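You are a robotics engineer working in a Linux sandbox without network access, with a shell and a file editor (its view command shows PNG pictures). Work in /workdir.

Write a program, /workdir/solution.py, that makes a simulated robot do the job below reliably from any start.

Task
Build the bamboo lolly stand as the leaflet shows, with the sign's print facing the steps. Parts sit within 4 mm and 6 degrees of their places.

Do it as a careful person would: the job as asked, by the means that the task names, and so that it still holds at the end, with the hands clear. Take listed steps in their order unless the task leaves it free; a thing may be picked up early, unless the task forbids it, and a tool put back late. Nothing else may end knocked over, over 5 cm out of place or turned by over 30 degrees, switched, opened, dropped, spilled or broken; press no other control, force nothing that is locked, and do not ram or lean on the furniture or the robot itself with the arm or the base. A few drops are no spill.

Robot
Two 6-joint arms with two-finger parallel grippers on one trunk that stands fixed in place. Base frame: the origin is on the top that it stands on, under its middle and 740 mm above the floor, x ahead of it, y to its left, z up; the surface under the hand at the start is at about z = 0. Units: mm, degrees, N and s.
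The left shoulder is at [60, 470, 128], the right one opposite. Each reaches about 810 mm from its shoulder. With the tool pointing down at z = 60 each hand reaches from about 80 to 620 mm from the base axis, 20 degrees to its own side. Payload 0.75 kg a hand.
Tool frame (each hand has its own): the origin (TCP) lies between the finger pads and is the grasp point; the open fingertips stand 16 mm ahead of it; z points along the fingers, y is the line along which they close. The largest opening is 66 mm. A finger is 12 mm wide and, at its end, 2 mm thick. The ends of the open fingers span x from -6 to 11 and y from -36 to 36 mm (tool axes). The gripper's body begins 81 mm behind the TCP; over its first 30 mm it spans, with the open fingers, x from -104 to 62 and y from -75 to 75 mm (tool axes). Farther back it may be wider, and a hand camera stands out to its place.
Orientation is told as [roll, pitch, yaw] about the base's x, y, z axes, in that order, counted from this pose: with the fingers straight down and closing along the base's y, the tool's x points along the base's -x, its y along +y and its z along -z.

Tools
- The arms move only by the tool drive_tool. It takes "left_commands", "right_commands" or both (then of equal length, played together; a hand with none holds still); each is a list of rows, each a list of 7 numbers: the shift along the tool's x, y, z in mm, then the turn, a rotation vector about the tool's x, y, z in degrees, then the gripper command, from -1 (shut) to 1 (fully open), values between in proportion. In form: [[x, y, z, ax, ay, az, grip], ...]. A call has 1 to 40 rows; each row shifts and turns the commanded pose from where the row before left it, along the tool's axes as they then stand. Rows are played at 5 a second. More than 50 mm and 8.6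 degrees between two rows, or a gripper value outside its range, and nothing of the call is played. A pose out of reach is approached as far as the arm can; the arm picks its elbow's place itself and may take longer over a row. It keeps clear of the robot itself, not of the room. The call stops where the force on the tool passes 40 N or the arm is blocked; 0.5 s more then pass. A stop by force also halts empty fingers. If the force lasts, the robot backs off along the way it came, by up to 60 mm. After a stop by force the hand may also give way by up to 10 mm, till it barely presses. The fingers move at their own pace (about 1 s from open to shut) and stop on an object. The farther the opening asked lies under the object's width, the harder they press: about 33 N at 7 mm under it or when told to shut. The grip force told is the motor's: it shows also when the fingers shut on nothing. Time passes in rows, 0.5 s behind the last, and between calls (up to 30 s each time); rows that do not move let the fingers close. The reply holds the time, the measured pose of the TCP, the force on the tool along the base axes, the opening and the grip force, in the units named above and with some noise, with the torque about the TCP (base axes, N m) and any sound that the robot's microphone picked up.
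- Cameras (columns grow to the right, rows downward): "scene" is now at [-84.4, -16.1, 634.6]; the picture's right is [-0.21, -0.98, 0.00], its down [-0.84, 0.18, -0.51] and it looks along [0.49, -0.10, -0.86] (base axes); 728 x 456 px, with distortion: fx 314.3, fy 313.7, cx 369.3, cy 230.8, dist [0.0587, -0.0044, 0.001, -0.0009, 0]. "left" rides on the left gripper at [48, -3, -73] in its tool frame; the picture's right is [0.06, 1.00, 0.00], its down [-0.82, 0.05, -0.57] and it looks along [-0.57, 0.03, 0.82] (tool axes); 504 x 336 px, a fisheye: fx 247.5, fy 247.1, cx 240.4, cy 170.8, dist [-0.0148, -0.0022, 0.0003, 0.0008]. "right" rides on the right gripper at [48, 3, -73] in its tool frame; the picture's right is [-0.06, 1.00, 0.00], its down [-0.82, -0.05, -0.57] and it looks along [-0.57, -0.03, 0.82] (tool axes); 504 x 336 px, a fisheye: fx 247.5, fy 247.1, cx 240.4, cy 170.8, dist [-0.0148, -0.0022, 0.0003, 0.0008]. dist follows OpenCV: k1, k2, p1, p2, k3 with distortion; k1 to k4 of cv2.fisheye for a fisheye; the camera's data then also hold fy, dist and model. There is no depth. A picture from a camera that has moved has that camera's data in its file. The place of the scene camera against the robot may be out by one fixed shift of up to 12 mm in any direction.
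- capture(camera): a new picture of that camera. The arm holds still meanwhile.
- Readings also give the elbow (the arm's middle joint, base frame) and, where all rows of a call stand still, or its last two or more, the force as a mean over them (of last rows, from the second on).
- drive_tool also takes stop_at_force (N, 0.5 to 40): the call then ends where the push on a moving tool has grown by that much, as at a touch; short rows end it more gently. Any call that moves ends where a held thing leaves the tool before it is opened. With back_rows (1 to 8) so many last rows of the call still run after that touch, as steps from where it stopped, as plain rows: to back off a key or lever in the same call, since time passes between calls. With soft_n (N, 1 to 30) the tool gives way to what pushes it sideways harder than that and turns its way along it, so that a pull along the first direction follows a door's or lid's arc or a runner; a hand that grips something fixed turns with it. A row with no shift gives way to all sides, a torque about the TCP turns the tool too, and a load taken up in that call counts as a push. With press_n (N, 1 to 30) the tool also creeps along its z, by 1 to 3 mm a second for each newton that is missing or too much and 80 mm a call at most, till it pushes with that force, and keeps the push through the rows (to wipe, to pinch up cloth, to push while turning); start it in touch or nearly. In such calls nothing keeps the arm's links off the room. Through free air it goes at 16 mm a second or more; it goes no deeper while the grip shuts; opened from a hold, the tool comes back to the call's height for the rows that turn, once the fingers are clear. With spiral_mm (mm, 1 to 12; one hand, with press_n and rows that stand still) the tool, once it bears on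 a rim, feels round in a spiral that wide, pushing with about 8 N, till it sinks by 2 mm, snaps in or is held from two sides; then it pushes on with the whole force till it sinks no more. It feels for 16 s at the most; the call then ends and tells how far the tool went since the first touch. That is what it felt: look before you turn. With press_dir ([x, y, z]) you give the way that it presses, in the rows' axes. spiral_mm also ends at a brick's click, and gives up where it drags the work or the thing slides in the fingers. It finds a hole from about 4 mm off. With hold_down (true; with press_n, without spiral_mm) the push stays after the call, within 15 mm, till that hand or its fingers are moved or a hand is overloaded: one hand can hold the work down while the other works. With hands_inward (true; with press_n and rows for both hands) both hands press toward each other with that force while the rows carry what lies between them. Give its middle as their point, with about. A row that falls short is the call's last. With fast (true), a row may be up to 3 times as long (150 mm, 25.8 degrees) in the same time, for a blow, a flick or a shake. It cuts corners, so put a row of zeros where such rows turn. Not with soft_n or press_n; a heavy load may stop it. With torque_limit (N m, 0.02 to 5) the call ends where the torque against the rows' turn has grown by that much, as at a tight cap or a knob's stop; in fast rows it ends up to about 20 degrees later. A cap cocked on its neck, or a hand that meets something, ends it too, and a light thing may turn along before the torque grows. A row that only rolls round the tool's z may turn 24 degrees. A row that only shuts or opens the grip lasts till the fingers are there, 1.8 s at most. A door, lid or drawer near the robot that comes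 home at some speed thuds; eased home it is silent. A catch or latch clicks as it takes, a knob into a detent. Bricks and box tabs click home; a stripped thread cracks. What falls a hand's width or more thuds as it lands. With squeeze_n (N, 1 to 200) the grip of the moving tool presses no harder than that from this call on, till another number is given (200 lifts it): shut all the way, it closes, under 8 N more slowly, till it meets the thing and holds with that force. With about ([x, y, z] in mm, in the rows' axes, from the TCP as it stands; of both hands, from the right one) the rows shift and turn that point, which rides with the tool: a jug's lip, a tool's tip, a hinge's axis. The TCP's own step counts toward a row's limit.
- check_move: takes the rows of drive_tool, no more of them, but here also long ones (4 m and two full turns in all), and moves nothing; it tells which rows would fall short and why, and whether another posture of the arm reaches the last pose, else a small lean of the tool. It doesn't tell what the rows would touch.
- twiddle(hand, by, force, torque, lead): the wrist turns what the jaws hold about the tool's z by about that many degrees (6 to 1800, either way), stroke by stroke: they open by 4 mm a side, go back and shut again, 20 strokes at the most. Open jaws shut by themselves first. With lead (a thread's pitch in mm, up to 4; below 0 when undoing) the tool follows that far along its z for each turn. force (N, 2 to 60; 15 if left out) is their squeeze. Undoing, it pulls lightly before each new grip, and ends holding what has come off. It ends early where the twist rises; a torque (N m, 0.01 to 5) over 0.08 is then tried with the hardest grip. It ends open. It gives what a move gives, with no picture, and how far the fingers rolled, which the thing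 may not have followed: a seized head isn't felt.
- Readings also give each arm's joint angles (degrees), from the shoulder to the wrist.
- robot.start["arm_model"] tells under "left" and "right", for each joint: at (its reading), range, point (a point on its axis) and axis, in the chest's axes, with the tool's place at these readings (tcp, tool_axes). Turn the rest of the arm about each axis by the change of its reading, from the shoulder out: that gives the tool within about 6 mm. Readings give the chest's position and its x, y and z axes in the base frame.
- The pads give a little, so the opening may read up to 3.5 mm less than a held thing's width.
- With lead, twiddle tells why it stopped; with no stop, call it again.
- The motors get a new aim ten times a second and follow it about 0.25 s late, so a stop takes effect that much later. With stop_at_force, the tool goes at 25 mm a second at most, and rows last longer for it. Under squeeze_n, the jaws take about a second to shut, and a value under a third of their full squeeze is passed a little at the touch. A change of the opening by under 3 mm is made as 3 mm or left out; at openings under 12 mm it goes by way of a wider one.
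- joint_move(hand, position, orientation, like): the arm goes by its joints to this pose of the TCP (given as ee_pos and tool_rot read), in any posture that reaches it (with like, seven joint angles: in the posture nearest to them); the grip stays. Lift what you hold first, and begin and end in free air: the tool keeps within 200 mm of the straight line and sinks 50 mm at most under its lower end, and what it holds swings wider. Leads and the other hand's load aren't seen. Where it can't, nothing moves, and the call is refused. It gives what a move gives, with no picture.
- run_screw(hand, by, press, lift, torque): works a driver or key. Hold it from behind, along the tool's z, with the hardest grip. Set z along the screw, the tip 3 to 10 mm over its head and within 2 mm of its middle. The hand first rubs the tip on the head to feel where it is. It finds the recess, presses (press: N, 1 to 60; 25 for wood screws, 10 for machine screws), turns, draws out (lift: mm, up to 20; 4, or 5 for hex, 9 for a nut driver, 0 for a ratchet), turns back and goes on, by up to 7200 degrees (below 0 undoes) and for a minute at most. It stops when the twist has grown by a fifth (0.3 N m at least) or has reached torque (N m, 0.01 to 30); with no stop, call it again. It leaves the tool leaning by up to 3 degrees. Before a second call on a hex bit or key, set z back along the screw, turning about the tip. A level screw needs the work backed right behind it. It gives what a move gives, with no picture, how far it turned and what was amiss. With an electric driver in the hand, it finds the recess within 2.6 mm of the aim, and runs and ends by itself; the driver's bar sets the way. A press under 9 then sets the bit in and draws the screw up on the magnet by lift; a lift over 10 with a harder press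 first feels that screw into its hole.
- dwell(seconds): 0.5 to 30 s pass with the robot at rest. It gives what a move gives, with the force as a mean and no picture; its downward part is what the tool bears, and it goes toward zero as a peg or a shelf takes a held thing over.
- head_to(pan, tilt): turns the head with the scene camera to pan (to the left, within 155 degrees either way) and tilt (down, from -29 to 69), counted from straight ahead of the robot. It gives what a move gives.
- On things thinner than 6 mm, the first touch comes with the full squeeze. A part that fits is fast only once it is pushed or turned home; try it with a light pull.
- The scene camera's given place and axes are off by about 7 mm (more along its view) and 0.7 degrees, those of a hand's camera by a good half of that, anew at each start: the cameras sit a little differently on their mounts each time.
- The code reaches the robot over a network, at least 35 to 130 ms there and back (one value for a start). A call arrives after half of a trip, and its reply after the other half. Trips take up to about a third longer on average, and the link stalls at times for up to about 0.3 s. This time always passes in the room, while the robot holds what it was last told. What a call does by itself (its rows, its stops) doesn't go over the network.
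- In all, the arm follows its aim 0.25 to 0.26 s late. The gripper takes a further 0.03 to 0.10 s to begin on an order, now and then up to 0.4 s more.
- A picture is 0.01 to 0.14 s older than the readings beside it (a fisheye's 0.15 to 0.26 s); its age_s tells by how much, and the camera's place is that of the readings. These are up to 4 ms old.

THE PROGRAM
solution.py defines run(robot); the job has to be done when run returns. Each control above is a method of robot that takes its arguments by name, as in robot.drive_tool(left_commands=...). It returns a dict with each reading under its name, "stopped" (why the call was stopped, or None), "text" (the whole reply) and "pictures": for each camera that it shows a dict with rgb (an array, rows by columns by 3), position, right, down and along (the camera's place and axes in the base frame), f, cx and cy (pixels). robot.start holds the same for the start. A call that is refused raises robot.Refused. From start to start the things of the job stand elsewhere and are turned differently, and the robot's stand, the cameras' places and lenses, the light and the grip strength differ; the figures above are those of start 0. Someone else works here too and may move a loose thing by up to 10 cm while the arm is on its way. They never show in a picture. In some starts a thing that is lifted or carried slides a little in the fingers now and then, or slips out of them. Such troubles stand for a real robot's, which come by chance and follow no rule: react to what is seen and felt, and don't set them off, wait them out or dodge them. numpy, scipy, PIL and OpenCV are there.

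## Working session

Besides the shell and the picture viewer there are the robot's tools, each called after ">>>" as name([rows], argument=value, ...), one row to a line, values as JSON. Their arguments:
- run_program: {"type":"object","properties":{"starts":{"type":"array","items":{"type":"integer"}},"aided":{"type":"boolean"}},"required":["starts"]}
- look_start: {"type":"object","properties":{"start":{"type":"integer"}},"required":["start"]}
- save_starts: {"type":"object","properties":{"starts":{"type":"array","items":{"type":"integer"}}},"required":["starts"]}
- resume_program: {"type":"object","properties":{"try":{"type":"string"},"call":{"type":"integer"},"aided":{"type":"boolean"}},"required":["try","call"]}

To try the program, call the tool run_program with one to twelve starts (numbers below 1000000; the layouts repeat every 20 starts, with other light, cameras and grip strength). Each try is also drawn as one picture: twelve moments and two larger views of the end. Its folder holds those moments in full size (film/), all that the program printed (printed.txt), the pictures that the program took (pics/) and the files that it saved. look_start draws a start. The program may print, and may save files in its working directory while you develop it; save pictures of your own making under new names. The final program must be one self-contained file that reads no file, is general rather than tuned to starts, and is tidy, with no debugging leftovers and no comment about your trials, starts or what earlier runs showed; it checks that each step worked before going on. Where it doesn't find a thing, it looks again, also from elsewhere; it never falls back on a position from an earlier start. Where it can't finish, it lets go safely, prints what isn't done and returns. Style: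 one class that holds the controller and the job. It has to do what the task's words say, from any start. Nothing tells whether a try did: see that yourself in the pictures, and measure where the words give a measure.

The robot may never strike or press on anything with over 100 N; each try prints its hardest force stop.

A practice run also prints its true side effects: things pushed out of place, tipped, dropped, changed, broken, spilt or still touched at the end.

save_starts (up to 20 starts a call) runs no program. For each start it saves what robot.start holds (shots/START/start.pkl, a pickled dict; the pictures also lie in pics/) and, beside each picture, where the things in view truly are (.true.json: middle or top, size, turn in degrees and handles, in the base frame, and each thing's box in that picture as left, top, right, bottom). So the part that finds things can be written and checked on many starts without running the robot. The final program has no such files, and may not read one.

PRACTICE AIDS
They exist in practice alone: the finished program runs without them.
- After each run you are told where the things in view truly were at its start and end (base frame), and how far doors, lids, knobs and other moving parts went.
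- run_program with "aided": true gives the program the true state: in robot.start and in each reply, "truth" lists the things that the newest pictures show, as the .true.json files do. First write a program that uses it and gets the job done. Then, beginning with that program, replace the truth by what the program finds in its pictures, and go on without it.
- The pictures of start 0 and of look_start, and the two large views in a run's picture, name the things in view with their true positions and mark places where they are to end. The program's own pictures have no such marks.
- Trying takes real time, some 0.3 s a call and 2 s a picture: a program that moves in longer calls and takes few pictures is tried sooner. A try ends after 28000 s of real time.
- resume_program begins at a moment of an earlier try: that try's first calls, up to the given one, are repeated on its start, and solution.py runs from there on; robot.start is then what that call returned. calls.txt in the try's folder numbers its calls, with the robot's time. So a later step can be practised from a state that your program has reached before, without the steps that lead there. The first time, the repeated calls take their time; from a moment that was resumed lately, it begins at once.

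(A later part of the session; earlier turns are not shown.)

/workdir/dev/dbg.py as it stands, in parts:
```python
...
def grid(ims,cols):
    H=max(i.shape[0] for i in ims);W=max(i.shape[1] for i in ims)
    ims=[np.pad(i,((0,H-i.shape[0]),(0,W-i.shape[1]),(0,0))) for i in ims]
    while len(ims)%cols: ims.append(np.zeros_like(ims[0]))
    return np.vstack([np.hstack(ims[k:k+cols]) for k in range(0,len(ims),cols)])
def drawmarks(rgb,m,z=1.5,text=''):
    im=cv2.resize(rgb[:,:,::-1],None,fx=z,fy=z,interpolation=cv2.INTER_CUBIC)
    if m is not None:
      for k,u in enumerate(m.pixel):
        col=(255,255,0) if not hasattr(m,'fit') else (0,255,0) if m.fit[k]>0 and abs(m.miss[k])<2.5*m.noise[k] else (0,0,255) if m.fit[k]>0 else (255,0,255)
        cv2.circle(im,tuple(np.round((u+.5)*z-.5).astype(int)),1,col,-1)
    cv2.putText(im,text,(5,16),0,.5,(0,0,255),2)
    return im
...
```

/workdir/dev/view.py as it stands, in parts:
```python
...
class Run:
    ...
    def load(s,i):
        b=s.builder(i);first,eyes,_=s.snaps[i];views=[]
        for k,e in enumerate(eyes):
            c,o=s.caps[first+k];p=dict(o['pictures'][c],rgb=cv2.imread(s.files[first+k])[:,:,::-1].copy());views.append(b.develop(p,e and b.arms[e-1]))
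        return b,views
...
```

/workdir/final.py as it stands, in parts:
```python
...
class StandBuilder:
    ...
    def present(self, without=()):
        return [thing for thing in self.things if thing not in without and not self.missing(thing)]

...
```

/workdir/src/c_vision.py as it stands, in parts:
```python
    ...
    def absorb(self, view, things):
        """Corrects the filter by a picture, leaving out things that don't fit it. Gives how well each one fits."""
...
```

```bash
cd /workdir && cat src/e_motion.py src/f_plan.py
```

```text
    # ---- Motion ----

    def other(self, arm):
        return self.arms[arm is self.arms[0]]

    def command(self, arm, joints, lead):
        """The pose to ask for so that soft joints, moving the way that lead tells, come to these angles."""
        tool, axes, pivots, _ = self.forward(arm, joints)
        loads = (1, pivots[1:3].mean(0), 7.85), (2, pivots[2:4].mean(0), 7.35), (4, tool[:3, 3] - 110 * tool[:3, Z], 7.85)
        moments = sum((np.cross(middle - pivots, [0, 0, -weight]) * axes).sum(1) * (np.arange(6) <= link)
                      for link, middle, weight in loads) / 1000
        lag = SAG + SAG_RATE * moments + lead * (FRICTION + FRICTION_RATE * abs(moments))
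        return shift(*arm.shoulder) @ self.forward(arm, joints + lag + arm.bias)[0]

    def drive(self, arm, aims):
        """Plays commanded poses as rows. After a stop, the commanded pose is no longer known."""
        if arm.aim is None:
            arm.aim = self.command(arm, arm.joints, 0)
            angles = Rotation.from_matrix((arm.aim @ turn(Y, np.pi))[:3, :3]).as_euler('xyz', degrees=True)
            self.note(self.robot.joint_move(hand=arm.name, position=arm.aim[:3, 3].tolist(),
                                            orientation=angles.tolist(), like=list(arm.angles)))
        rows = []
        for aim in aims:
            start, aim = arm.aim, arm.aim if aim is None else aim
            step = vector_of(inverse(start) @ aim)
            count = int(max(np.linalg.norm(step[:3]) / 49, np.linalg.norm(step[3:]) / (8.4 * DEG))) + 1
            for share in np.arange(1, count + 1) / count:
                pose = between(start, aim, share)
                step, arm.aim = vector_of(inverse(arm.aim) @ pose), pose
                rows.append([*step[:3].tolist(), *(step[3:] / DEG).tolist(), 2 * arm.opening / OPEN - 1])
        for first in range(0, len(rows), 40):
            reply = self.note(self.robot.drive_tool(**{arm.name + '_commands': rows[first:first + 40]}))
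            if reply['stopped']:
                arm.aim = None
                raise RuntimeError(f'the {arm.name} arm was stopped: {reply["stopped"]}')

    def play(self, arm, path, jiggle=0.):
        """Follows joint angles, one set a row. A jiggle of the roll makes the arm heed even very small steps."""
        aims, lead = [], np.zeros(6)
        for number, (before, joints) in enumerate(zip([arm.joints] + path, path)):
            lead = np.clip(lead + (joints - before) / (.1 * DEG), -1, 1)
            roll = jiggle * (-1) ** number * (number < len(path) - 1)
            aims.append(self.command(arm, joints, lead) @ turn(Z, roll))
        self.drive(arm, aims)

    def move(self, arm, tool, step=12., fine=False):
        """Takes the tool straight to a pose. Fine moves are made in free air, and teach what lag is left."""
        start = self.pose(arm.tool)
        way = vector_of(inverse(start) @ tool)
        count = int(max(np.linalg.norm(way[:3]), 200 * np.linalg.norm(way[3:])) / step) + 1
        stances = [self.stance(arm, between(start, tool, share), slack=9 * DEG) for share in np.arange(1, count + 1) / count]
        path = [joints for joints, _ in stances]
        if max(cost for _, cost in stances) == np.inf or abs(np.diff([arm.joints] + path, axis=0)).max() > 30 * DEG:
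            raise RuntimeError(f'the {arm.name} arm cannot move that way')
        self.play(arm, path + path[-1:] * (3 if fine else 2), jiggle=1.4 * DEG * fine)
        if fine:
            arm.bias += .4 * np.clip(path[-1] - arm.joints, -.6 * DEG, .6 * DEG)

    def set_opening(self, arm, opening):
        arm.opening = min(opening, OPEN)
        self.drive(arm, [None] * 2)

    def stance(self, arm, tool, slack=0.):
        """The joints for a pose of the tool and how awkward they are, which is infinite out of reach."""
        joints = self.joints_for(arm, tool)
        bend, margin = joints[2] - CRANK, 12 * DEG - slack
        if bend < 27 * DEG - slack or joints[4] < 20 * DEG - slack or \
                (joints < arm.limits[:, 0] + margin).any() or (joints > arm.limits[:, 1] - margin).any():
            return joints, np.inf
        strain = np.array([max(0, 62 * DEG - bend) / 28, max(0, 45 * DEG - joints[4]) / 22, joints[3] / 110, joints[5] / 260])
        return joints, ((strain / DEG) ** 2).sum()

    def loaded_bodies(self, arm, joints=None):
        """The arm with what it holds."""
        bodies = self.arm_bodies(arm, joints)
        return bodies + ([(arm.part.kind, dict(bodies)['gripper'] @ self.local(arm.part))] if arm.part else [])

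    def obstacles(self, arm):
        held = [each.part for each in self.arms if each.part]
        return self.thing_bodies(held) + self.loaded_bodies(self.other(arm))

    def room(self, arm, joints, obstacles, enough):
        bodies = self.loaded_bodies(arm, joints)
        return min(clearance(bodies, obstacles, enough), lowest(bodies))

    def sweep(self, arm, start, end):
        """How far the fingers go between two sets of joint angles, with turns counted at 150 mm a radian."""
        tools = [self.forward(arm, joints)[0] for joints in np.linspace(start, end, 5)]
        steps = np.array([vector_of(inverse(one) @ other) for one, other in zip(tools, tools[1:])])
        return 4 * np.linalg.norm(steps[:, :3], axis=1).max(), 600 * np.linalg.norm(steps[:, 3:], axis=1).max()

    def raised(self, arm, joints):
        """Some joint angles that hold the tool higher, perhaps farther back, and not much turned."""
        tool = self.local(arm.mount) @ self.forward(arm, joints + self.error[arm.links.rows])[0]
        directions = np.array([-tool[:3, Z], unit((arm.shoulder - tool[:3, 3]) * [1, 1, 0]), [0, 0, 1]])
        for _ in range(20):
            way = (self.random.random(3) ** [4, 3, 1] * [90, 140, 150] + [0, 0, 40]) @ directions
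            way[:2] += self.random.normal(size=2) * 60 * self.random.random() ** 3
            higher, cost = self.stance(arm, shift(*way) @ tool, slack=5 * DEG)
            if cost < np.inf and abs(higher - joints).max() < np.pi / 2:
                return higher
        return joints - np.array([0, 12, 0, 0, 0, 0]) * DEG

    def route(self, arm, goal):
        """Joint angles to pass on the way to a goal, keeping well away from everything except over the two ends."""
        obstacles, start = self.obstacles(arm), arm.joints
        ends = [(self.forward(arm, joints)[0], self.room(arm, joints, obstacles, 60)) for joints in (start, goal)]

        def free(one, other):
            length, share = sum(self.sweep(arm, one, other)) + 1, 0
            while share < 1:
                joints = one + share * (other - one)
                tool = self.forward(arm, joints)[0]
                needed = min([margin] + [gap - 3 + margin / 120 * np.linalg.norm((tool - end)[:3, 3] * [1, 1, .06])
                                         for end, gap in ends])
                gap = self.room(arm, joints, obstacles, needed + 45)
                if gap < needed:
                    return False
                share += (gap - needed + 9) / length
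            return True

        for margin in 55, 35, 20, 10:
            if free(start, goal):
                return [goal]
            trees = [[start]], [[goal]]
            for attempt in range(70):
                growing, opposite = trees[attempt % 2], trees[1 - attempt % 2]
                chain = growing[int(len(growing) * self.random.random() ** 2)]
                via = self.raised(arm, chain[-1])
                if len(chain) < 4 and free(chain[-1], via):
                    growing.append(chain + [via])
                    for other in sorted(opposite, key=len)[:5]:
                        if free(via, other[-1]):
                            return (growing[-1] + other[::-1])[::1 - 2 * (attempt % 2)][1:]
        raise RuntimeError(f'there is no free way for the {arm.name} arm')

    def travel(self, arm, goal):
        stops, path = self.route(arm, goal), []
        for start, end in zip([arm.joints] + stops, stops):
            length, turning = self.sweep(arm, start, end)
            count = int(max(length / 27, turning / 14) * (1.3 if arm.part else 1)) + 2
            path += [start + (end - start) * share ** 2 * (3 - 2 * share) for share in np.arange(1, count + 1) / count]
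        arm.bias /= 2
        self.play(arm, path + path[-1:])

    def park(self, arm):
        """Takes a hand out of the head's view, to where its own camera sees the table."""
        side = np.sign(arm.shoulder[Y])
        goal = self.joints_for(arm, shift(260, side * 380, 320) @ turn(Z, -side * 35 * DEG) @ turn(Y, np.pi))
        if abs(goal - arm.joints).max() > 5 * DEG:
            self.travel(arm, goal)

    # ---- Planning ----

    def fit_grasp(self, arm, part, grasp, poses, lift, obstacles, held=False):
        """The best way for a hand to have a part by a grasp at one of some poses, to lift it there and to stand off.

        Gives the cost, the pose and the opening of the fingers.
        """
        options = []
        for pose in poses:
            tool = pose @ grasp.pose
            tools = tool, tool @ shift(z=-STAND_OFF), shift(z=lift) @ tool
            slack = 5 * DEG * held
            if self.stance(arm, tool, slack)[1] < np.inf:
                joints, costs = zip(*(self.stance(arm, each, slack) for each in tools))
                if max(costs) < np.inf and np.ptp(joints, axis=0).max() < 50 * DEG:
                    options.append((max(costs), pose, tools, joints))
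        best = np.inf, None, None
        for cost, pose, tools, joints in sorted(options, key=lambda option: option[0])[:6]:
            around = obstacles + [(part.kind, pose)]
            for extra, penalty in (24, 0), (15, .3), (9, .8):
                if cost + penalty >= best[0]:
                    break
                opening = min(grasp.width + extra, OPEN)
                gripping, standing = (self.arm_bodies(arm, each, opening) for each in joints[:2])
                fingers = min(clearance(gripping[:4] + standing[:4], obstacles, 8), lowest(gripping[:4]) + 2)
                body = min(clearance(gripping[4:] + standing[4:], around, 20), lowest(gripping[4:]))
                if body < (4 if held else 8):
                    break
                total = cost + penalty + ((8 - min(fingers, 8)) / 5) ** 2 + ((20 - min(body, 20)) / 10) ** 2
                if fingers > 1.5 and total < best[0]:
                    best = total, pose, opening
        return best

    def taking(self, arm, part, grasp):
        poses = [self.pose(part) @ alike for alike in PARTS[part.kind].alike]
        return self.fit_grasp(arm, part, grasp, poses, 45, self.thing_bodies([part]))

    def giving(self, arm, part, grasp, held=False):
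        poses = [self.seat(part) @ alike for alike in PARTS[part.kind].alike]
        return self.fit_grasp(arm, part, grasp, poses, PARTS[part.kind].depth + 35, self.thing_bodies([part]), held)

    def held_grasp(self, arm):
        return Record(pose=inverse(self.local(arm.part)), width=arm.gripped, cost=0.)

    def meeting(self, part, holds):
        """A pose in the air at which two hands can have a part at once; holds lists each arm with its grasp."""
        left, right = (grasp[:3, Z] for arm in self.arms for holder, grasp in holds if holder is arm)
        down, across = unit(left + right), unit(right - left)
        upright = np.eye(4)
        upright[:3, :3] = np.cross(across, -down), across, -down
        centre = shift(*-np.mean([grasp[:3, 3] for _, grasp in holds], 0))
        options = []
        for _ in range(150):
            pose = motion(self.random.uniform([170, -90, 170, -.35, -.6, -.7], [340, 90, 330, .35, .6, .7])) @ upright @ centre
            stances = [self.stance(arm, pose @ grasp @ shift(z=-back)) for arm, grasp in holds for back in (0, STAND_OFF)]
            cost = sum(cost for _, cost in stances) / 2 + pose[2, 3] / 200
            if cost < np.inf and all(abs(stances[k][0] - stances[k + 1][0]).max() < 40 * DEG for k in (0, 2)):
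                options.append((cost, pose, stances[0][0], stances[2][0]))
        obstacles = self.thing_bodies([part])
        for cost, pose, *joints in sorted(options, key=lambda option: option[0])[:25]:
            one, other = (self.arm_bodies(arm, each, 45) for (arm, _), each in zip(holds, joints))
            if clearance(one + other + [(part.kind, pose)], obstacles, 45) >= 45 and clearance(one, other, 15) >= 15:
                return pose
        return None

    def plan(self, part):
        """The cheapest way to the seat: a first hand and its grasp and, if the part has to be passed, a second one."""
        kind = PARTS[part.kind]
        holder = next((arm for arm in self.arms if arm.part is part), None)
        if holder:
            firsts = [Record(arm=holder, grasp=self.held_grasp(holder), cost=0.)]
        else:
            firsts = []
            for arm in self.arms:
                for grasp in kind.grasps:
                    cost, pose, opening = self.taking(arm, part, grasp)
                    if cost < np.inf:
                        firsts.append(Record(arm=arm, grasp=grasp, cost=cost + grasp.cost, opening=opening,
                                             tool=inverse(self.pose(part)) @ pose @ grasp.pose))
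        direct = [(first.cost + first.grasp.cost + 1.5 * self.giving(first.arm, part, first.grasp, bool(holder))[0], first)
                  for first in firsts]
        least, best = min(direct, key=lambda each: each[0], default=(np.inf, None))
        passing = 8 if holder else 4
        if least < passing:
            return best, None
        seconds = [Record(arm=arm, grasp=grasp, cost=2 * grasp.cost + 1.5 * min(self.giving(arm, part, grasp)[0], 20))
                   for arm in self.arms if any(first.arm is not arm for first in firsts) for grasp in kind.grasps]
        pairs = [(first.cost + second.cost + passing, first, second)
                 for first in firsts for second in seconds if first.arm is not second.arm]
        for cost, first, second in sorted(pairs, key=lambda pair: pair[0]):
            if cost > least:
                break
            for alike in kind.alike:
                one, other = first.grasp.pose, alike @ second.grasp.pose
                apart = [np.linalg.norm((one - other)[:3] @ [0, 0, -back, 1]) for back in (0, 110)]
                if apart[0] < 24 or apart[1] < 120 or one[:3, Z] @ other[:3, Z] < -.9:
                    continue
                second.tool, second.opening = other, min(second.grasp.width + 24, OPEN)
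                hands = self.hand_bodies(one, first.grasp.width + 24), self.hand_bodies(other, second.opening)
                if clearance(*hands, 14) >= 14 and clearance(hands[1][4:], [(part.kind, np.eye(4))], 10) >= 10:
                    second.meeting = self.meeting(part, [(first.arm, one), (second.arm, other)])
                    if second.meeting is not None:
                        return first, second
        if least == np.inf:
            raise RuntimeError(f'no grasp brings the {part.kind} to its place')
        return best, None

    def doubt(self, part, covariance):
        """The variance of the level distance between a part and its seat, at the places where they meet."""
        total, jacobian = 0, self.locate(part)[1]
        for support, point in self.supports(part):
            pose, support_jacobian = self.locate(support)
            rates = (adjoint(shift(*-carry(pose, point))) @ (jacobian - support_jacobian))[:2]
            total += np.trace(rates @ covariance @ rates.T)
        return total

    def viewpoint(self, arm, part, busy):
        """The joint angles from which a free hand sees best how a part stands to its seat, clear of the busy arm."""
        things = [part] + [thing for thing in self.family(self.base) if thing is not part]
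        target = np.mean([carry(self.pose(support), point) for support, point in self.supports(part)], 0) + [0, 0, 25]
        obstacles, view = self.obstacles(arm) + busy, Record(lens=arm.lens, arm=arm, frame=arm.eye)
        options = []
        for _ in range(700):
            azimuth, rise, distance, roll = self.random.uniform([0, .15, 170, -np.pi], [2 * np.pi, 1, 330, np.pi])
            eye = target + distance * np.array([np.cos(azimuth) * np.cos(rise), np.sin(azimuth) * np.cos(rise), np.sin(rise)])
            joints, cost = self.stance(arm, aimed(eye, target, roll) @ turn(X, -12 * DEG) @ inverse(self.local(arm.eye)))
            if cost < 3:
                options.append((cost + abs(joints - arm.joints).sum() / 8, joints))
        now, scores = arm.joints, []
        for cost, joints in sorted(options, key=lambda option: option[0]):
            if len(scores) < 24 and self.room(arm, joints, obstacles, 40) >= 40:
                arm.joints = joints
                marks = self.outline(view, things)
                information = 0 * self.covariance
                if len(marks.owner):
                    _, marks.screws, rates = self.linearise(view, things, marks)
                    information = rates.T @ (rates * self.trust(marks)[:, None] / 2)
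                scores.append((self.doubt(part, self.informed(information)) * (1 + cost / 8), joints))
        arm.joints = now
        return min(scores, key=lambda score: score[0], default=(0, None))[1]
```

```bash
cd /workdir && cat src/g_job.py; cat dev/wrap.py; cat dev/view.py; cat dev/t19.py; cat dev/ed.py; cat dev/lg.sh; ls runs dev
```

```text
    # ---- The job ----

    def supports(self, part):
        """What a part goes into or onto: each a thing and a point on it."""
        if part.kind == 'side':
            return [(self.base, np.array([part.place * SIDE_X, SIDE_Y + end, BASE_TOP])) for end in (-50, 50)]
        if part.kind == 'pole':
            return [(self.base, np.array([part.place * POLE_X, POLE_Y, BASE_TOP]))]
        below = sorted((other for other in self.parts if other.kind == ('side' if part.kind == 'rail' else 'pole')),
                       key=lambda other: other.place)
        if part.kind == 'rail':
            return [(side, np.array([0, (part.place - 1) * STEP_LENGTH, STEP_HEIGHTS[part.place] + TENON])) for side in below]
        return [(pole, np.array([0, 0, POLE_LENGTH])) for pole in below]

    @staticmethod
    def design(part):
        """A part's place on the base, as the leaflet has it."""
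        if part.kind == 'side':
            return shift(part.place * SIDE_X, SIDE_Y, SIDE_FLOOR)
        if part.kind == 'rail':
            return shift(0, SIDE_Y + (part.place - 1) * STEP_LENGTH, SIDE_FLOOR + STEP_HEIGHTS[part.place])
        if part.kind == 'pole':
            return shift(part.place * POLE_X, POLE_Y, POLE_FLOOR)
        return shift(0, POLE_Y, POLE_FLOOR + POLE_LENGTH)

    def seat(self, part):
        """Where a part has to go, given how the parts under it truly stand."""
        seat = self.pose(self.base) @ self.design(part)
        if part.kind in ('side', 'pole'):
            return seat
        one, other = (carry(inverse(seat) @ self.pose(support), point) for support, point in self.supports(part))
        return seat @ shift(*(one + other)[:2] / 2) @ turn(Z, np.arctan2(*(other - one)[1::-1]))

    def nearest(self, part, pose):
        """Of the poses at which a part is alike to this one, the one that is nearest to its present turn."""
        now = self.pose(part)
        if part.kind == 'pole':
            relative = inverse(pose) @ now
            return pose @ turn(Z, np.arctan2(relative[1, 0] - relative[0, 1], relative[0, 0] + relative[1, 1]))
        return max((pose @ alike for alike in PARTS[part.kind].alike), key=lambda each: np.trace(each[:3, :3].T @ now[:3, :3]))

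    def misses(self, part, pose):
        """How far a part's points that meet its supports lie from where they would at a pose."""
        pose = self.nearest(part, pose)
        points = np.array([carry(self.pose(support), point) for support, point in self.supports(part)])
        return carry(self.pose(part) @ inverse(pose), points) - points

    def seated(self, part):
        if part.parent is not self.base or part.lost:
            return False
        design = self.nearest(part, self.pose(self.base) @ self.design(part))
        tilt = np.linalg.norm(vector_of(inverse(design) @ self.pose(part))[3:])
        return tilt < 4.5 * DEG and np.linalg.norm(self.misses(part, design), axis=1).max() < 3.5

    def survey(self):
        """Looks over the table with the arms aside, and searches for whatever is lost."""
        for arm in self.arms:
            self.park(arm)
        for pan, tilt in (0, 58), (14, 50), (-14, 50):
            if (pan, tilt) != self.gaze:
                self.note(self.robot.head_to(pan=pan, tilt=tilt))
                self.loosen(self.head, spread(2, 2, .3, .3))
                self.gaze = pan, tilt
            views = self.capture([None])
            for kind in 'pole board', 'rail board', 'base', 'leaflet':
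                if self.carriers[kind].lost:
                    self.search(self.carriers[kind], views)
            if not any(thing.lost for thing in self.carriers.values()):
                break
        else:
            raise LookupError('not everything is to be seen')
        self.look(self.arms + [None], self.present([self.carriers['leaflet']]))

    def reach_for(self, arm, part, hold):
        """Brings open fingers round a part, looking again on the way, and shuts them."""
        support = part.parent if part.parent in self.things else part
        arm.opening = hold.opening
        self.travel(arm, self.joints_for(arm, self.pose(part) @ hold.tool @ shift(z=-STAND_OFF)))
        for back in 24, 0:
            self.loosen(support, spread(1, 0, 0, .3))
            self.look([arm, None], [support, part])
            self.move(arm, self.pose(part) @ hold.tool @ shift(z=-back), step=8, fine=True)
        self.look([arm], [part])
        self.set_opening(arm, 0)
        if abs(arm.width + 1 - hold.grasp.width) > 3.5:
            self.set_opening(arm, hold.opening)
            raise RuntimeError(f'the fingers missed the {part.kind}')
        self.attach(part, arm.tool)
        self.loosen(part, spread(1, 1, 1.5, 1.5))
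        arm.part, arm.gripped = part, hold.grasp.width

    def let_go(self, arm, opening):
        arm.part = None
        self.set_opening(arm, opening)
        self.move(arm, self.pose(arm.tool) @ shift(z=-STAND_OFF), step=9)

    def pick(self, part, hold):
        arm = hold.arm
        self.park(self.other(arm))
        self.reach_for(arm, part, hold)
        self.move(arm, shift(z=45) @ self.pose(arm.tool), step=6)
        self.check_hold(arm, [arm, None])

    def check_hold(self, arm, eyes, needed=()):
        part = arm.part
        self.loosen(part, spread(.3, .3, .3, .3))
        self.look(eyes, needed)
        if arm.width < arm.gripped - 4.5:
            arm.part, part.lost = None, True
            raise LookupError(f'the {part.kind} has slipped from the fingers')

    def pass_over(self, giver, part, hold):
        self.park(hold.arm)
        self.travel(giver, self.joints_for(giver, hold.meeting @ inverse(self.local(part))))
        self.loosen(part, spread(1, 1, 2, 2))
        self.check_hold(giver, [giver, None], [part])
        self.reach_for(hold.arm, part, hold)
        self.let_go(giver, giver.gripped + 24)
        self.check_hold(hold.arm, [giver, hold.arm, None], [part])

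    def put_in(self, arm, part):
        """Lowers a held part into its seat while the other hand watches, and tries again where it sticks."""
        watcher, depth = self.other(arm), PARTS[part.kind].depth
        _, chosen, opening = self.giving(arm, part, self.held_grasp(arm), True)
        if self.room(watcher, None, self.arm_bodies(arm, self.joints_for(arm, chosen @ inverse(self.local(part)))), 90) < 90:
            self.park(watcher)
        watcher.opening = OPEN
        self.travel(arm, self.joints_for(arm, shift(z=depth + 35) @ chosen @ inverse(self.local(part))))
        self.loosen(part, spread(1, 1, 2, 2))
        self.loosen(self.base, spread(1, 0, 0, .3))

        def tool_at(height):
            return shift(z=height) @ self.nearest(part, self.seat(part)) @ inverse(self.local(part))

        def look():
            self.check_hold(arm, [watcher, arm, None], [self.base, part])

        def watch():
            tools = tool_at(depth + 20), tool_at(0), tool_at(0) @ shift(z=-STAND_OFF)
            busy = [body for tool in tools for body in self.loaded_bodies(arm, self.joints_for(arm, tool))]
            joints = self.viewpoint(watcher, part, busy)
            if joints is not None:
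                self.travel(watcher, joints)
            look()

        self.check_hold(arm, [arm, None], [self.base, part])
        watch()
        for attempt in range(6):
            self.move(arm, tool_at(depth + 18), step=8, fine=True)
            watch() if attempt % 2 == 0 else look()
            for height in 9, 6, 3.5:
                self.move(arm, tool_at(depth + height), step=6, fine=True)
                look()
                if abs(self.misses(part, self.seat(part))[:, :2]).max() < PARTS[part.kind].leeway:
                    break
            for height in depth - 8, -5:
                self.move(arm, tool_at(height), step=3.5)
                stuck = self.pose(arm.tool)[2, 3] - tool_at(max(height, 0))[2, 3] > 4
                if stuck:
                    break
            self.loosen(part, spread(.7, 1, 2, 1))
            self.loosen(self.base, spread(.5, 0, 0, .2))
            look()
            if self.misses(part, self.seat(part))[:, Z].max() < 2.5:
                self.attach(part, self.base)
                self.loosen(part, spread(.7, 1, 1.5, .5))
                self.let_go(arm, opening)
                self.look([watcher, arm, None], [self.base, part])
                return
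            self.move(arm, shift(z=depth + 28 - self.misses(part, self.seat(part))[:, Z].min()) @ self.pose(arm.tool), step=6)
        raise RuntimeError(f'the {part.kind} does not go in')

    def build_in(self, part):
        for _ in range(5):
            first, second = self.plan(part)
            if first.arm.part is not part:
                self.pick(part, first)
            elif second:
                self.pass_over(first.arm, part, second)
            else:
                return self.put_in(first.arm, part)

    def run(self):
        self.survey()
        far = np.sign((self.pose(self.base)[:3, 3] - self.arms[0].shoulder) @ self.pose(self.base)[:3, X])
        for part, place in zip(self.parts, (far, -far, 0, 1, 2, far, -far, 0)):
            part.place = place
        for part in self.parts:
            self.build_in(part)
            print(part.kind, self.seated(part))
        for arm in self.arms:
            self.park(arm)


def run(robot):
    StandBuilder(robot).run()


# ======== development wrapper ========
import pickle, time, traceback, copy
np.set_printoptions(precision=1, suppress=True, linewidth=220)
TRUE = {'base': 'lolly stand base', 'pole board': 'pole board', 'rail board': 'rail board', 'side': 'stepped side',
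        'rail': 'slotted rail', 'pole': 'bamboo pole', 'sign': 'price sign'}
MID = {'base': 12, 'pole board': 8, 'rail board': 12, 'side': 51.7, 'rail': 4.3, 'pole': 75, 'sign': 23}
def strip(o):
    if isinstance(o, dict): return {k: (v.shape if k == 'rgb' else strip(v)) for k, v in o.items() if k != 'text'}
    return o
class Spy:
    def __init__(s, robot): s.r = robot; s.start = robot.start; s.Refused = robot.Refused; s.n = 0; s.log = []; s.clock = 0; s.truth = []; s.shots = 0
    def __getattr__(s, name):
        def call(**kw):
            s.n += 1; o = getattr(s.r, name)(**kw); s.log.append((name, kw, strip(o)))
            s.clock = o.get('clock', s.clock)
            if name == 'capture': s.shots += 1; s.truth = o.get('truth', s.truth)
            if o.get('stopped') or 'ound' in o.get('text', '').replace('around', '').replace('round', ''): say('!!', name, o.get('stopped'), [l for l in o['text'].split('\n') if 'ound' in l])
            return o
        return call
LOG = open('log.txt', 'w'); DEPTH = [0]; SPY = []
def say(*a): print('%4d %4d' % (SPY[0].n, SPY[0].clock), ' ' * DEPTH[0], *a, file=LOG, flush=True)
def v6(T): return vector_of(T) * [1, 1, 1, 1 / DEG, 1 / DEG, 1 / DEG]
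def nm(b, t): return (t.kind[:2] + t.kind[5:6].upper() + (str(b.parts.index(t)) if t in b.parts else '')) if hasattr(t, 'kind') else getattr(t, 'name', '')
def gs(g): return '(%s l%d%s)' % (','.join('%d' % x for x in g[:3, 3]), np.arccos(np.clip(-g[2, 2], -1, 1)) / DEG + .5, '+-'[int(g[2, 0] < 0)])
class Dev(StandBuilder):
    snaps = []
    def capture(s, eyes):
        first = s.robot.shots; views = super().capture(eyes)
        state = {k: v for k, v in vars(s).items() if k != 'robot'}
        memo = {id(a.lens): strip(a.lens) for a in s.arms}
        s.snaps.append((first, [e and s.arms.index(e) + 1 for e in eyes], copy.deepcopy(state, memo)))
        for k, v in enumerate(views): v.shot = '%d.%d' % (len(s.snaps) - 1, k)
        return views
    def absorb(s, view, things):
        v = super().absorb(view, things)
        view.said = '%s%s[' % (view.shot, view.arm.name[0].upper() if view.arm else 'S') + ' '.join('%s:%d' % (nm(s, t), v[id(t)] * 99) for t in things if v[id(t)] is not None and (v[id(t)] < .6 or t in s.focus)) + ']'
        return v
    focus = []
    def look(s, eyes, needed=()):
        s.focus = list(needed); before = [s.local(t) for t in needed]
        views = super().look(eyes, needed)
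        extra = [nm(s, t) + str(v6(inverse(T) @ s.local(t))) for t, T in zip(needed, before) if abs(v6(inverse(T) @ s.local(t))).max() > .5][:3]
        for a in s.arms:
            if a.part is not None:
                m = s.misses(a.part, s.seat(a.part))
                if abs(m).max() < 70: extra.append('miss %s sd%.2f' % (m.ravel(), s.doubt(a.part, s.covariance) ** .5))
        say(*[v.said for v in views], *extra)
        return views
    def follow(s, thing, views):
        say('follow', nm(s, thing), thing.fit); super().follow(thing, views); say('->', thing.fit)
    def move(s, arm, tool, *a, **k):
        start = s.pose(arm.tool); super().move(arm, tool, *a, **k); now = s.pose(arm.tool)
        if abs((now - tool)[:3, 3]).max() > 1.5 or 1: say('move', arm.name[0], (tool - start)[:3, 3], 'err', v6(inverse(tool) @ now)[3:], (now - tool)[:3, 3])
    def plan(s, part):
        f, g = super().plan(part); say('plan', nm(s, part), f.arm.name, gs(f.grasp.pose), '%.1f' % f.cost, g and gs(g.grasp.pose) + '%.1f' % g.cost); return f, g
    def set_opening(s, arm, o):
        super().set_opening(arm, o); say('grip', arm.name[0], '%.0f' % o, arm.width)
    def route(s, arm, goal):
        r = super().route(arm, goal); say('route', arm.name[0], len(r), (goal / DEG).round()); return r
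    def report(s):
        for t in s.present([s.carriers['leaflet']]):
            p = carry(s.pose(t), np.array([0, 0, MID[t.kind]])); c = [x for x in s.robot.truth if x['name'] == TRUE[t.kind]]
            if c:
                x = min(c, key=lambda x: np.linalg.norm(x['centre'] - p)); say('  truth', nm(s, t), x['centre'], x['yaw'], x['tilt'], 'est-true', p - x['centre'])
def traced(name):
    def f(s, *a, **k):
        say(name, *[nm(s, x) for x in a if hasattr(x, 'rows') or hasattr(x, 'name')]); DEPTH[0] += 1
        try: return getattr(StandBuilder, name)(s, *a, **k)
        except Exception as e:
            if not hasattr(e, 'told'): e.told = 1; say('XX', type(e).__name__, e)
            raise
        finally: DEPTH[0] -= 1
    return f
for _n in TRACED:
    if hasattr(StandBuilder, _n): setattr(Dev, _n, traced(_n))
def run(robot):
    spy = Spy(robot); SPY.append(spy); t0 = time.time(); c0 = time.process_time(); b = Dev(spy)
    try: b.run()
    except Exception: print(traceback.format_exc()[-900:])
    finally:
        b.report(); print('calls', spy.n, 'shots', spy.shots, 'clock %d real %d cpu %d' % (spy.clock, time.time() - t0, time.process_time() - c0))
        pickle.dump((strip(robot.start), spy.log, b.snaps), open('log.pkl', 'wb'))
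# view.py RUN snap.k [snap.k ...] [z=..] : overlays after re-running the look
from dbg import *
class Run:
    def __init__(s,d):
        s.d=glob.glob(f'/workdir/runs/{d}*')[0];s.start,s.log,s.snaps=pickle.load(open(s.d+'/log.pkl','rb'))
        s.files=[f for f in sorted(glob.glob(s.d+'/pics/*.png'),key=lambda f:int(f.split('/')[-1].split('_')[0])) if '/000_' not in f];s.caps=[(kw['camera'],o) for n,kw,o in s.log if n=='capture']
    def builder(s,i):
        import copy
        b=StandBuilder.__new__(StandBuilder);vars(b).update(copy.deepcopy(s.snaps[i][2]));b.robot=None
        for a in b.arms: a.lens=dict(a.lens,rgb=np.zeros(a.lens['rgb'],np.uint8))
        return b
    def load(s,i):
        b=s.builder(i);first,eyes,_=s.snaps[i];views=[]
        for k,e in enumerate(eyes):
            c,o=s.caps[first+k];p=dict(o['pictures'][c],rgb=cv2.imread(s.files[first+k])[:,:,::-1].copy());views.append(b.develop(p,e and b.arms[e-1]))
        return b,views
def crop(b,v,t,size,z,raw=False):
    u=project(v.lens,carry(inverse(b.pose(v.frame))@b.pose(t),SHAPES[t.kind].middle));im=drawmarks(v.lens['rgb'],None if raw else v.marks,z)
    return cv2.getRectSubPix(im,size,tuple(map(float,u*z)))
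if __name__=='__main__':
    R=Run(sys.argv[1]);opt=dict(a.split('=') for a in sys.argv[2:] if '=' in a);ims=[]
    for a in sys.argv[2:]:
        if '=' in a: continue
        a,*f=a.split(':');i,k=map(int,a.split('.'));b,views=R.load(i)
        for j,v in enumerate(views[:k+1]): r=b.absorb(v,b.present([b.carriers['leaflet']]))
        print(a,fmt(b,r));z=float(opt.get('z',1.3 if v.arm else .9))
        if f:
            t=(b.parts+b.things)[int(f[0])];z=float(f[1]) if f[1:] else 3
            if 'both' in opt: ims.append(crop(b,v,t,(480,420),z,True))
            im=crop(b,v,t,(480,420),z);cv2.putText(im,a,(5,16),0,.5,(0,0,255),2);ims.append(im)
        else: ims.append(drawmarks(v.lens['rgb'],None if 'raw' in opt else v.marks,z,a))
    cv2.imwrite('/workdir/dev/m1.png',grid(ims,min(len(ims),int(opt.get('c',4 if f else 3)))))
# offline planning test over layouts
from dbg import *
def seeded2(st,tr):
    b=StandBuilder(Record(start=st))
    for k in NAMES: b.put(b.carriers[k],None,truepose(tr,k),spread(.5,0,0,.4))
    return b
def gs(g): 
    return '(%s l%d)'%(','.join('%d'%x for x in g[:3,3]),np.arccos(-g[2,2])/DEG+.5)
if __name__=='__main__':
  for n in map(int,sys.argv[1:]):
    st,tr=shot(n);b=seeded2(st,tr);out=[];t0=time.time()
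    far = np.sign((b.pose(b.base)[:3, 3] - b.arms[0].shoulder) @ b.pose(b.base)[:3, X])
    for part, place in zip(b.parts, (far, -far, 0, 1, 2, far, -far, 0)): part.place = place
    for part in b.parts:
        try:
            f,s=b.plan(part);l=s or f
            out.append(part.kind[:2]+f.arm.name[0].upper()+gs(f.grasp.pose)+('>'+gs(s.grasp.pose) if s else '')+'%.1f/%.1f'%(f.cost,b.giving(l.arm,part,l.grasp)[0]))
        except RuntimeError as e: out.append(part.kind+' FAIL')
        b.put(part,b.base,b.design(part),spread(.3,.3,.3,.3))
    print(n,'%.0fs'%(time.time()-t0),' '.join(out),flush=True)
def edit(f,*pairs):
    p='/workdir/src/'+f if '/' not in f else f;s=open(p).read()
    for a,b in zip(pairs[::2],pairs[1::2]):
        if isinstance(a,tuple):
            i=s.index(a[0]);j=s.index(a[1],i+1) if a[1] else len(s);s=s[:i]+b+s[j:]
        else:
            assert s.count(a)==1,(f,s.count(a),a);s=s.replace(a,b)
    open(p,'w').write(s)
#!/bin/bash
# lg.sh RUN from to [grep -v pattern]
awk -v a=$2 -v b=$3 '$1>=a && $1<=b' /workdir/runs/$1*/log.txt | grep -v -E "${4:-route|reach_for|let_go|build_in}" | sed -E 's/  +/ /g; s/\[ /[/g; s/ \]/]/g; s/^ ?([0-9]+) [0-9]+/\1/' | cut -c1-${W:-185}
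dev:
cal0.pkl
dbg.py
e2.py
e3.py
e4.py
e5.py
e5c.py
e6.py
e6b.py
e7.py
e8.py
ed.py
exp_base.py
fr.npy
ims.pkl
k1.py
kin0.py
lag.py
lg.sh
m1.png
m2.png
mont.py
o1.txt
o2.txt
ov.py
ov0.png
ov12.png
ov16.png
ov4.png
ov8.png
res0.pkl
res1.pkl
t1.py
t10.py
t11.py
t11b.py
t12.py
t13.py
t14.py
t15.py
t16.py
t17.py
t18.py
t19.py
t2.py
t20.py
t21.py
t3.py
t4.py
t5.py
t6.py
t7.py
t8.py
t9.py
view.py
vis0.py
vis1.py
wrap.py

runs:
002_start1
003_start0
004_start0
005_start0
006_start0
007_start0
008_start0
008_start1
008_start2
009_start0
010_start0
011_start0
012_start3
013_start0
013_start12
013_start4
013_start7
```

```bash
cd /workdir && cat dev/dbg.py; ls runs/013_start7 runs/013_start0 start0/pics; dev/lg.sh 013_start7 100 400 | tail -30
```

```text
import glob,pickle,json,time,sys
import numpy as np,cv2
np.set_printoptions(precision=2,suppress=True,linewidth=200)
exec(''.join(open(f).read() for f in sorted(glob.glob('/workdir/src/*.py'))))
def grid(ims,cols):
    H=max(i.shape[0] for i in ims);W=max(i.shape[1] for i in ims)
    ims=[np.pad(i,((0,H-i.shape[0]),(0,W-i.shape[1]),(0,0))) for i in ims]
    while len(ims)%cols: ims.append(np.zeros_like(ims[0]))
    return np.vstack([np.hstack(ims[k:k+cols]) for k in range(0,len(ims),cols)])
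def drawmarks(rgb,m,z=1.5,text=''):
    im=cv2.resize(rgb[:,:,::-1],None,fx=z,fy=z,interpolation=cv2.INTER_CUBIC)
    if m is not None:
      for k,u in enumerate(m.pixel):
        col=(255,255,0) if not hasattr(m,'fit') else (0,255,0) if m.fit[k]>0 and abs(m.miss[k])<2.5*m.noise[k] else (0,0,255) if m.fit[k]>0 else (255,0,255)
        cv2.circle(im,tuple(np.round((u+.5)*z-.5).astype(int)),1,col,-1)
    cv2.putText(im,text,(5,16),0,.5,(0,0,255),2)
    return im
def shot(n):
    st=pickle.load(open(f'/workdir/shots/{n}/start.pkl','rb'));tr={}
    for f in glob.glob(f'/workdir/shots/{n}/pics/*.true.json'):
        for t in json.load(open(f))['things']: tr[t['name']]=t
    return st,tr
NAMES={'base':'lolly stand base','pole board':'pole board','rail board':'rail board','leaflet':'lolly stand leaflet'}
def truepose(tr,k):
    t=tr[NAMES[k]];T=shift(*t['centre'][:2])@turn(Z,t['yaw']*DEG)
    return T@shift(y=-96) if k=='leaflet' else T
def seeded(st,tr):
    b=StandBuilder(Record(start=st));C={k:b.add_thing(k,None,truepose(tr,k),spread(.5,0,0,.4)) for k in NAMES}
    for k,p,T in KIT: b.add_thing(k,C[p],T,spread(.5,.3,.3,.3))
    return b
def fmt(b,v): return ' '.join((t.kind[:1]+t.kind[5:6]+':'+('--' if v[id(t)] is None else '%2d'%(v[id(t)]*99))) for t in b.things if id(t) in v)+''.join(' F:%s'%(v[id(a.tool)] and round(v[id(a.tool)],2)) for a in b.arms if id(a.tool) in v)
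runs/013_start0:
calls.txt
film
film.png
log.pkl
log.txt
pics
printed.txt
solution.py

runs/013_start7:
calls.txt
film
film.png
log.pkl
log.txt
pics
printed.txt
solution.py

start0/pics:
000_left.json
000_left.png
000_right.json
000_right.png
000_scene.json
000_scene.png
197 39.0L[ba:93 ra3:95] 39.1R[ba:99 si0:43 ra3:67] 39.2S[ba:96 raB:40 ra3:98] miss [-0.7 -1.4 26.7 -0.7 -1.1 27.1] sd0.35
198 move r [0.7 1.2 -4.4] err [0.1 -0.2 -0.] [0.8 -0. -0.1]
202 40.0L[ba:95 ra3:97] 40.1R[ba:99 si0:41 ra3:67] 40.2S[ba:97 raB:43 ra3:98] miss [0.7 0. 22.5 0.7 -0.1 21.8] sd0.32
203 move r [-0.7 0. -16.6] err [-0. 0. -0.] [-0.3 0. 0.5]
204 move r [0.3 -0. -11.] err [-0.2 -0.1 -0.1] [0.5 1.1 5.3]
208 41.0L[ba:93 ra3:98] 41.1R[ba:99 si0:42 ra3:68] 41.2S[ba:91 ra3:99] miss [0.2 0.9 0.5 0.2 0.8 0.4] sd0.32
209 grip r 56 56.2
210 move r [0.1 0.3 55.] err [-0.6 -0.2 -0.5] [0.5 1.2 3.9]
214 42.0L[ba:93 ra3:95] 42.1R[ba:96 ra3:98] 42.2S[ba:92 raB:43 ra3:98]
214 plan ra4 right (25,0,7 l0+) 2.8 None
214 pick ra4
219 43.0R[raB:55 ra4:98] 43.1S[raB:36 ra4:98]
220 move r [-1.9 -1.1 -31.8] err [-0. -0.1 -0.3] [1. 0.4 -0.]
223 44.0R[raB:69 ra4:98] 44.1S[raB:38 ra4:97]
224 move r [-0.8 -0.8 -23.3] err [0.1 -0.1 0.3] [0.3 0.3 1.2]
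226 45.0R[ba:18 ra4:98]
227 grip r 0 30.9
228 !! drive_tool stopped in row 6 (right hand): the held thing left the tool; the commanded pose is now the measured one []
228 XX RuntimeError the right arm was stopped: stopped in row 6 (right hand): the held thing left the tool; the commanded pose is now the measured one
228 truth ba [322.0, -91.0, 12.0] 176.0 0 est-true [9. -6.4 -0.]
228 truth poB [339.0, 245.0, 8.0] -84.0 0 est-true [16.4 -6.3 0.]
228 truth raB [362.0, -357.0, 12.0] -92.0 0 est-true [1.9 -7.7 -0.]
228 truth si0 [409.0, -79.0, 60.0] 176.0 0 est-true [8.7 -8.6 -0.4]
228 truth si1 [239.0, -66.0, 60.0] 176.0 0 est-true [9.2 -4.9 -0.2]
228 truth ra2 [326.0, -35.0, 53.0] 176.0 0 est-true [10.1 -6.7 -0.4]
228 truth ra3 [324.0, -72.0, 78.0] 176.0 0 est-true [9. -6.5 -0.3]
228 truth ra4 [398.0, -358.0, 23.0] -92.0 0 est-true [2.3 -8.3 30.8]
228 truth po5 [416.0, 203.0, 80.0] -84.0 0 est-true [15.5 -8.1 0.]
228 truth po6 [405.0, 303.0, 80.0] -84.0 0 est-true [18.5 -8.5 -0.]
228 truth si7 [457.0, -360.0, 48.0] -92.0 0 est-true [2.5 -10.2 -0.2]
```

View /workdir/start0/pics/000_scene.png

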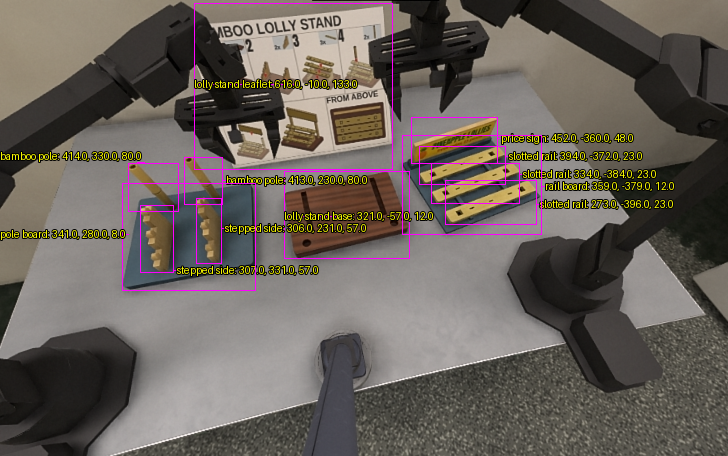

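```bash
cd /workdir && grep -n -E "pick (ra|si7)" -A7 runs/013_start12/log.txt | grep -E "raB" | cut -c1-120 | head -20; cd dev; python3 - <<'E'
from view import *
R=Run('013_start7')
n,kw,o=R.log[-1];print({k:v for k,v in o.items() if 'grip' in k or k in('stopped','clock')}, len(kw['right_commands']))
E
```

```text
97- 160  220     30.0R[raB:68 ra2:98] 30.1S[ra2:99] raB[ 0.7 -0.2  0.   0.   0.   0.1]
99- 164  224     31.0R[raB:78 ra2:98] 31.1S[ra2:99]
129- 210  292     40.0R[raB:78 ra3:98] 40.1S[ra3:99] raB[ 0.2  8.5 -0.   0.  -0.   0.2]
131- 214  295     41.0R[raB:66 ra3:98] 41.1S[ra3:99] raB[ 0.   0.6 -0.   0.  -0.  -0. ]
163- 267  383     51.0R[raB:51 ra4:98] 51.1S[raB:99 ra4:98] raB[ 0.1  2.7 -0.   0.  -0.   0.3]
165- 271  387     52.0R[raB:73 ra4:98] 52.1S[raB:99 ra4:98]
259- 419  625     81.0R[raB:88 si7:93] 81.1S[raB:99 si7:80]
261- 423  629     82.0R[raB:88 si7:87] 82.1S[raB:93 si7:83]
{'stopped': 'stopped in row 6 (right hand): the held thing left the tool; the commanded pose is now the measured one', 'clock': 340.5, 'left_gripper_width': 66.0, 'left_gripper_force': 0.1, 'right_gripper_width': 0.0, 'right_gripper_force': 18.3} 10
```

```bash
cd /workdir/dev; python3 - <<'E'
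from view import *
R=Run('013_start12');ims=[]
for i,k in ((81,0),(51,0),(88,1),(57,0)):
    b,views=R.load(i)
    for v in views[:k+1]: r=b.absorb(v,b.present([b.carriers['leaflet']]))
    ims.append(drawmarks(v.lens['rgb'],v.marks,1.8,str(i)))
cv2.imwrite('m1.png',grid(ims,2))
E
```

```text
(no output)
```

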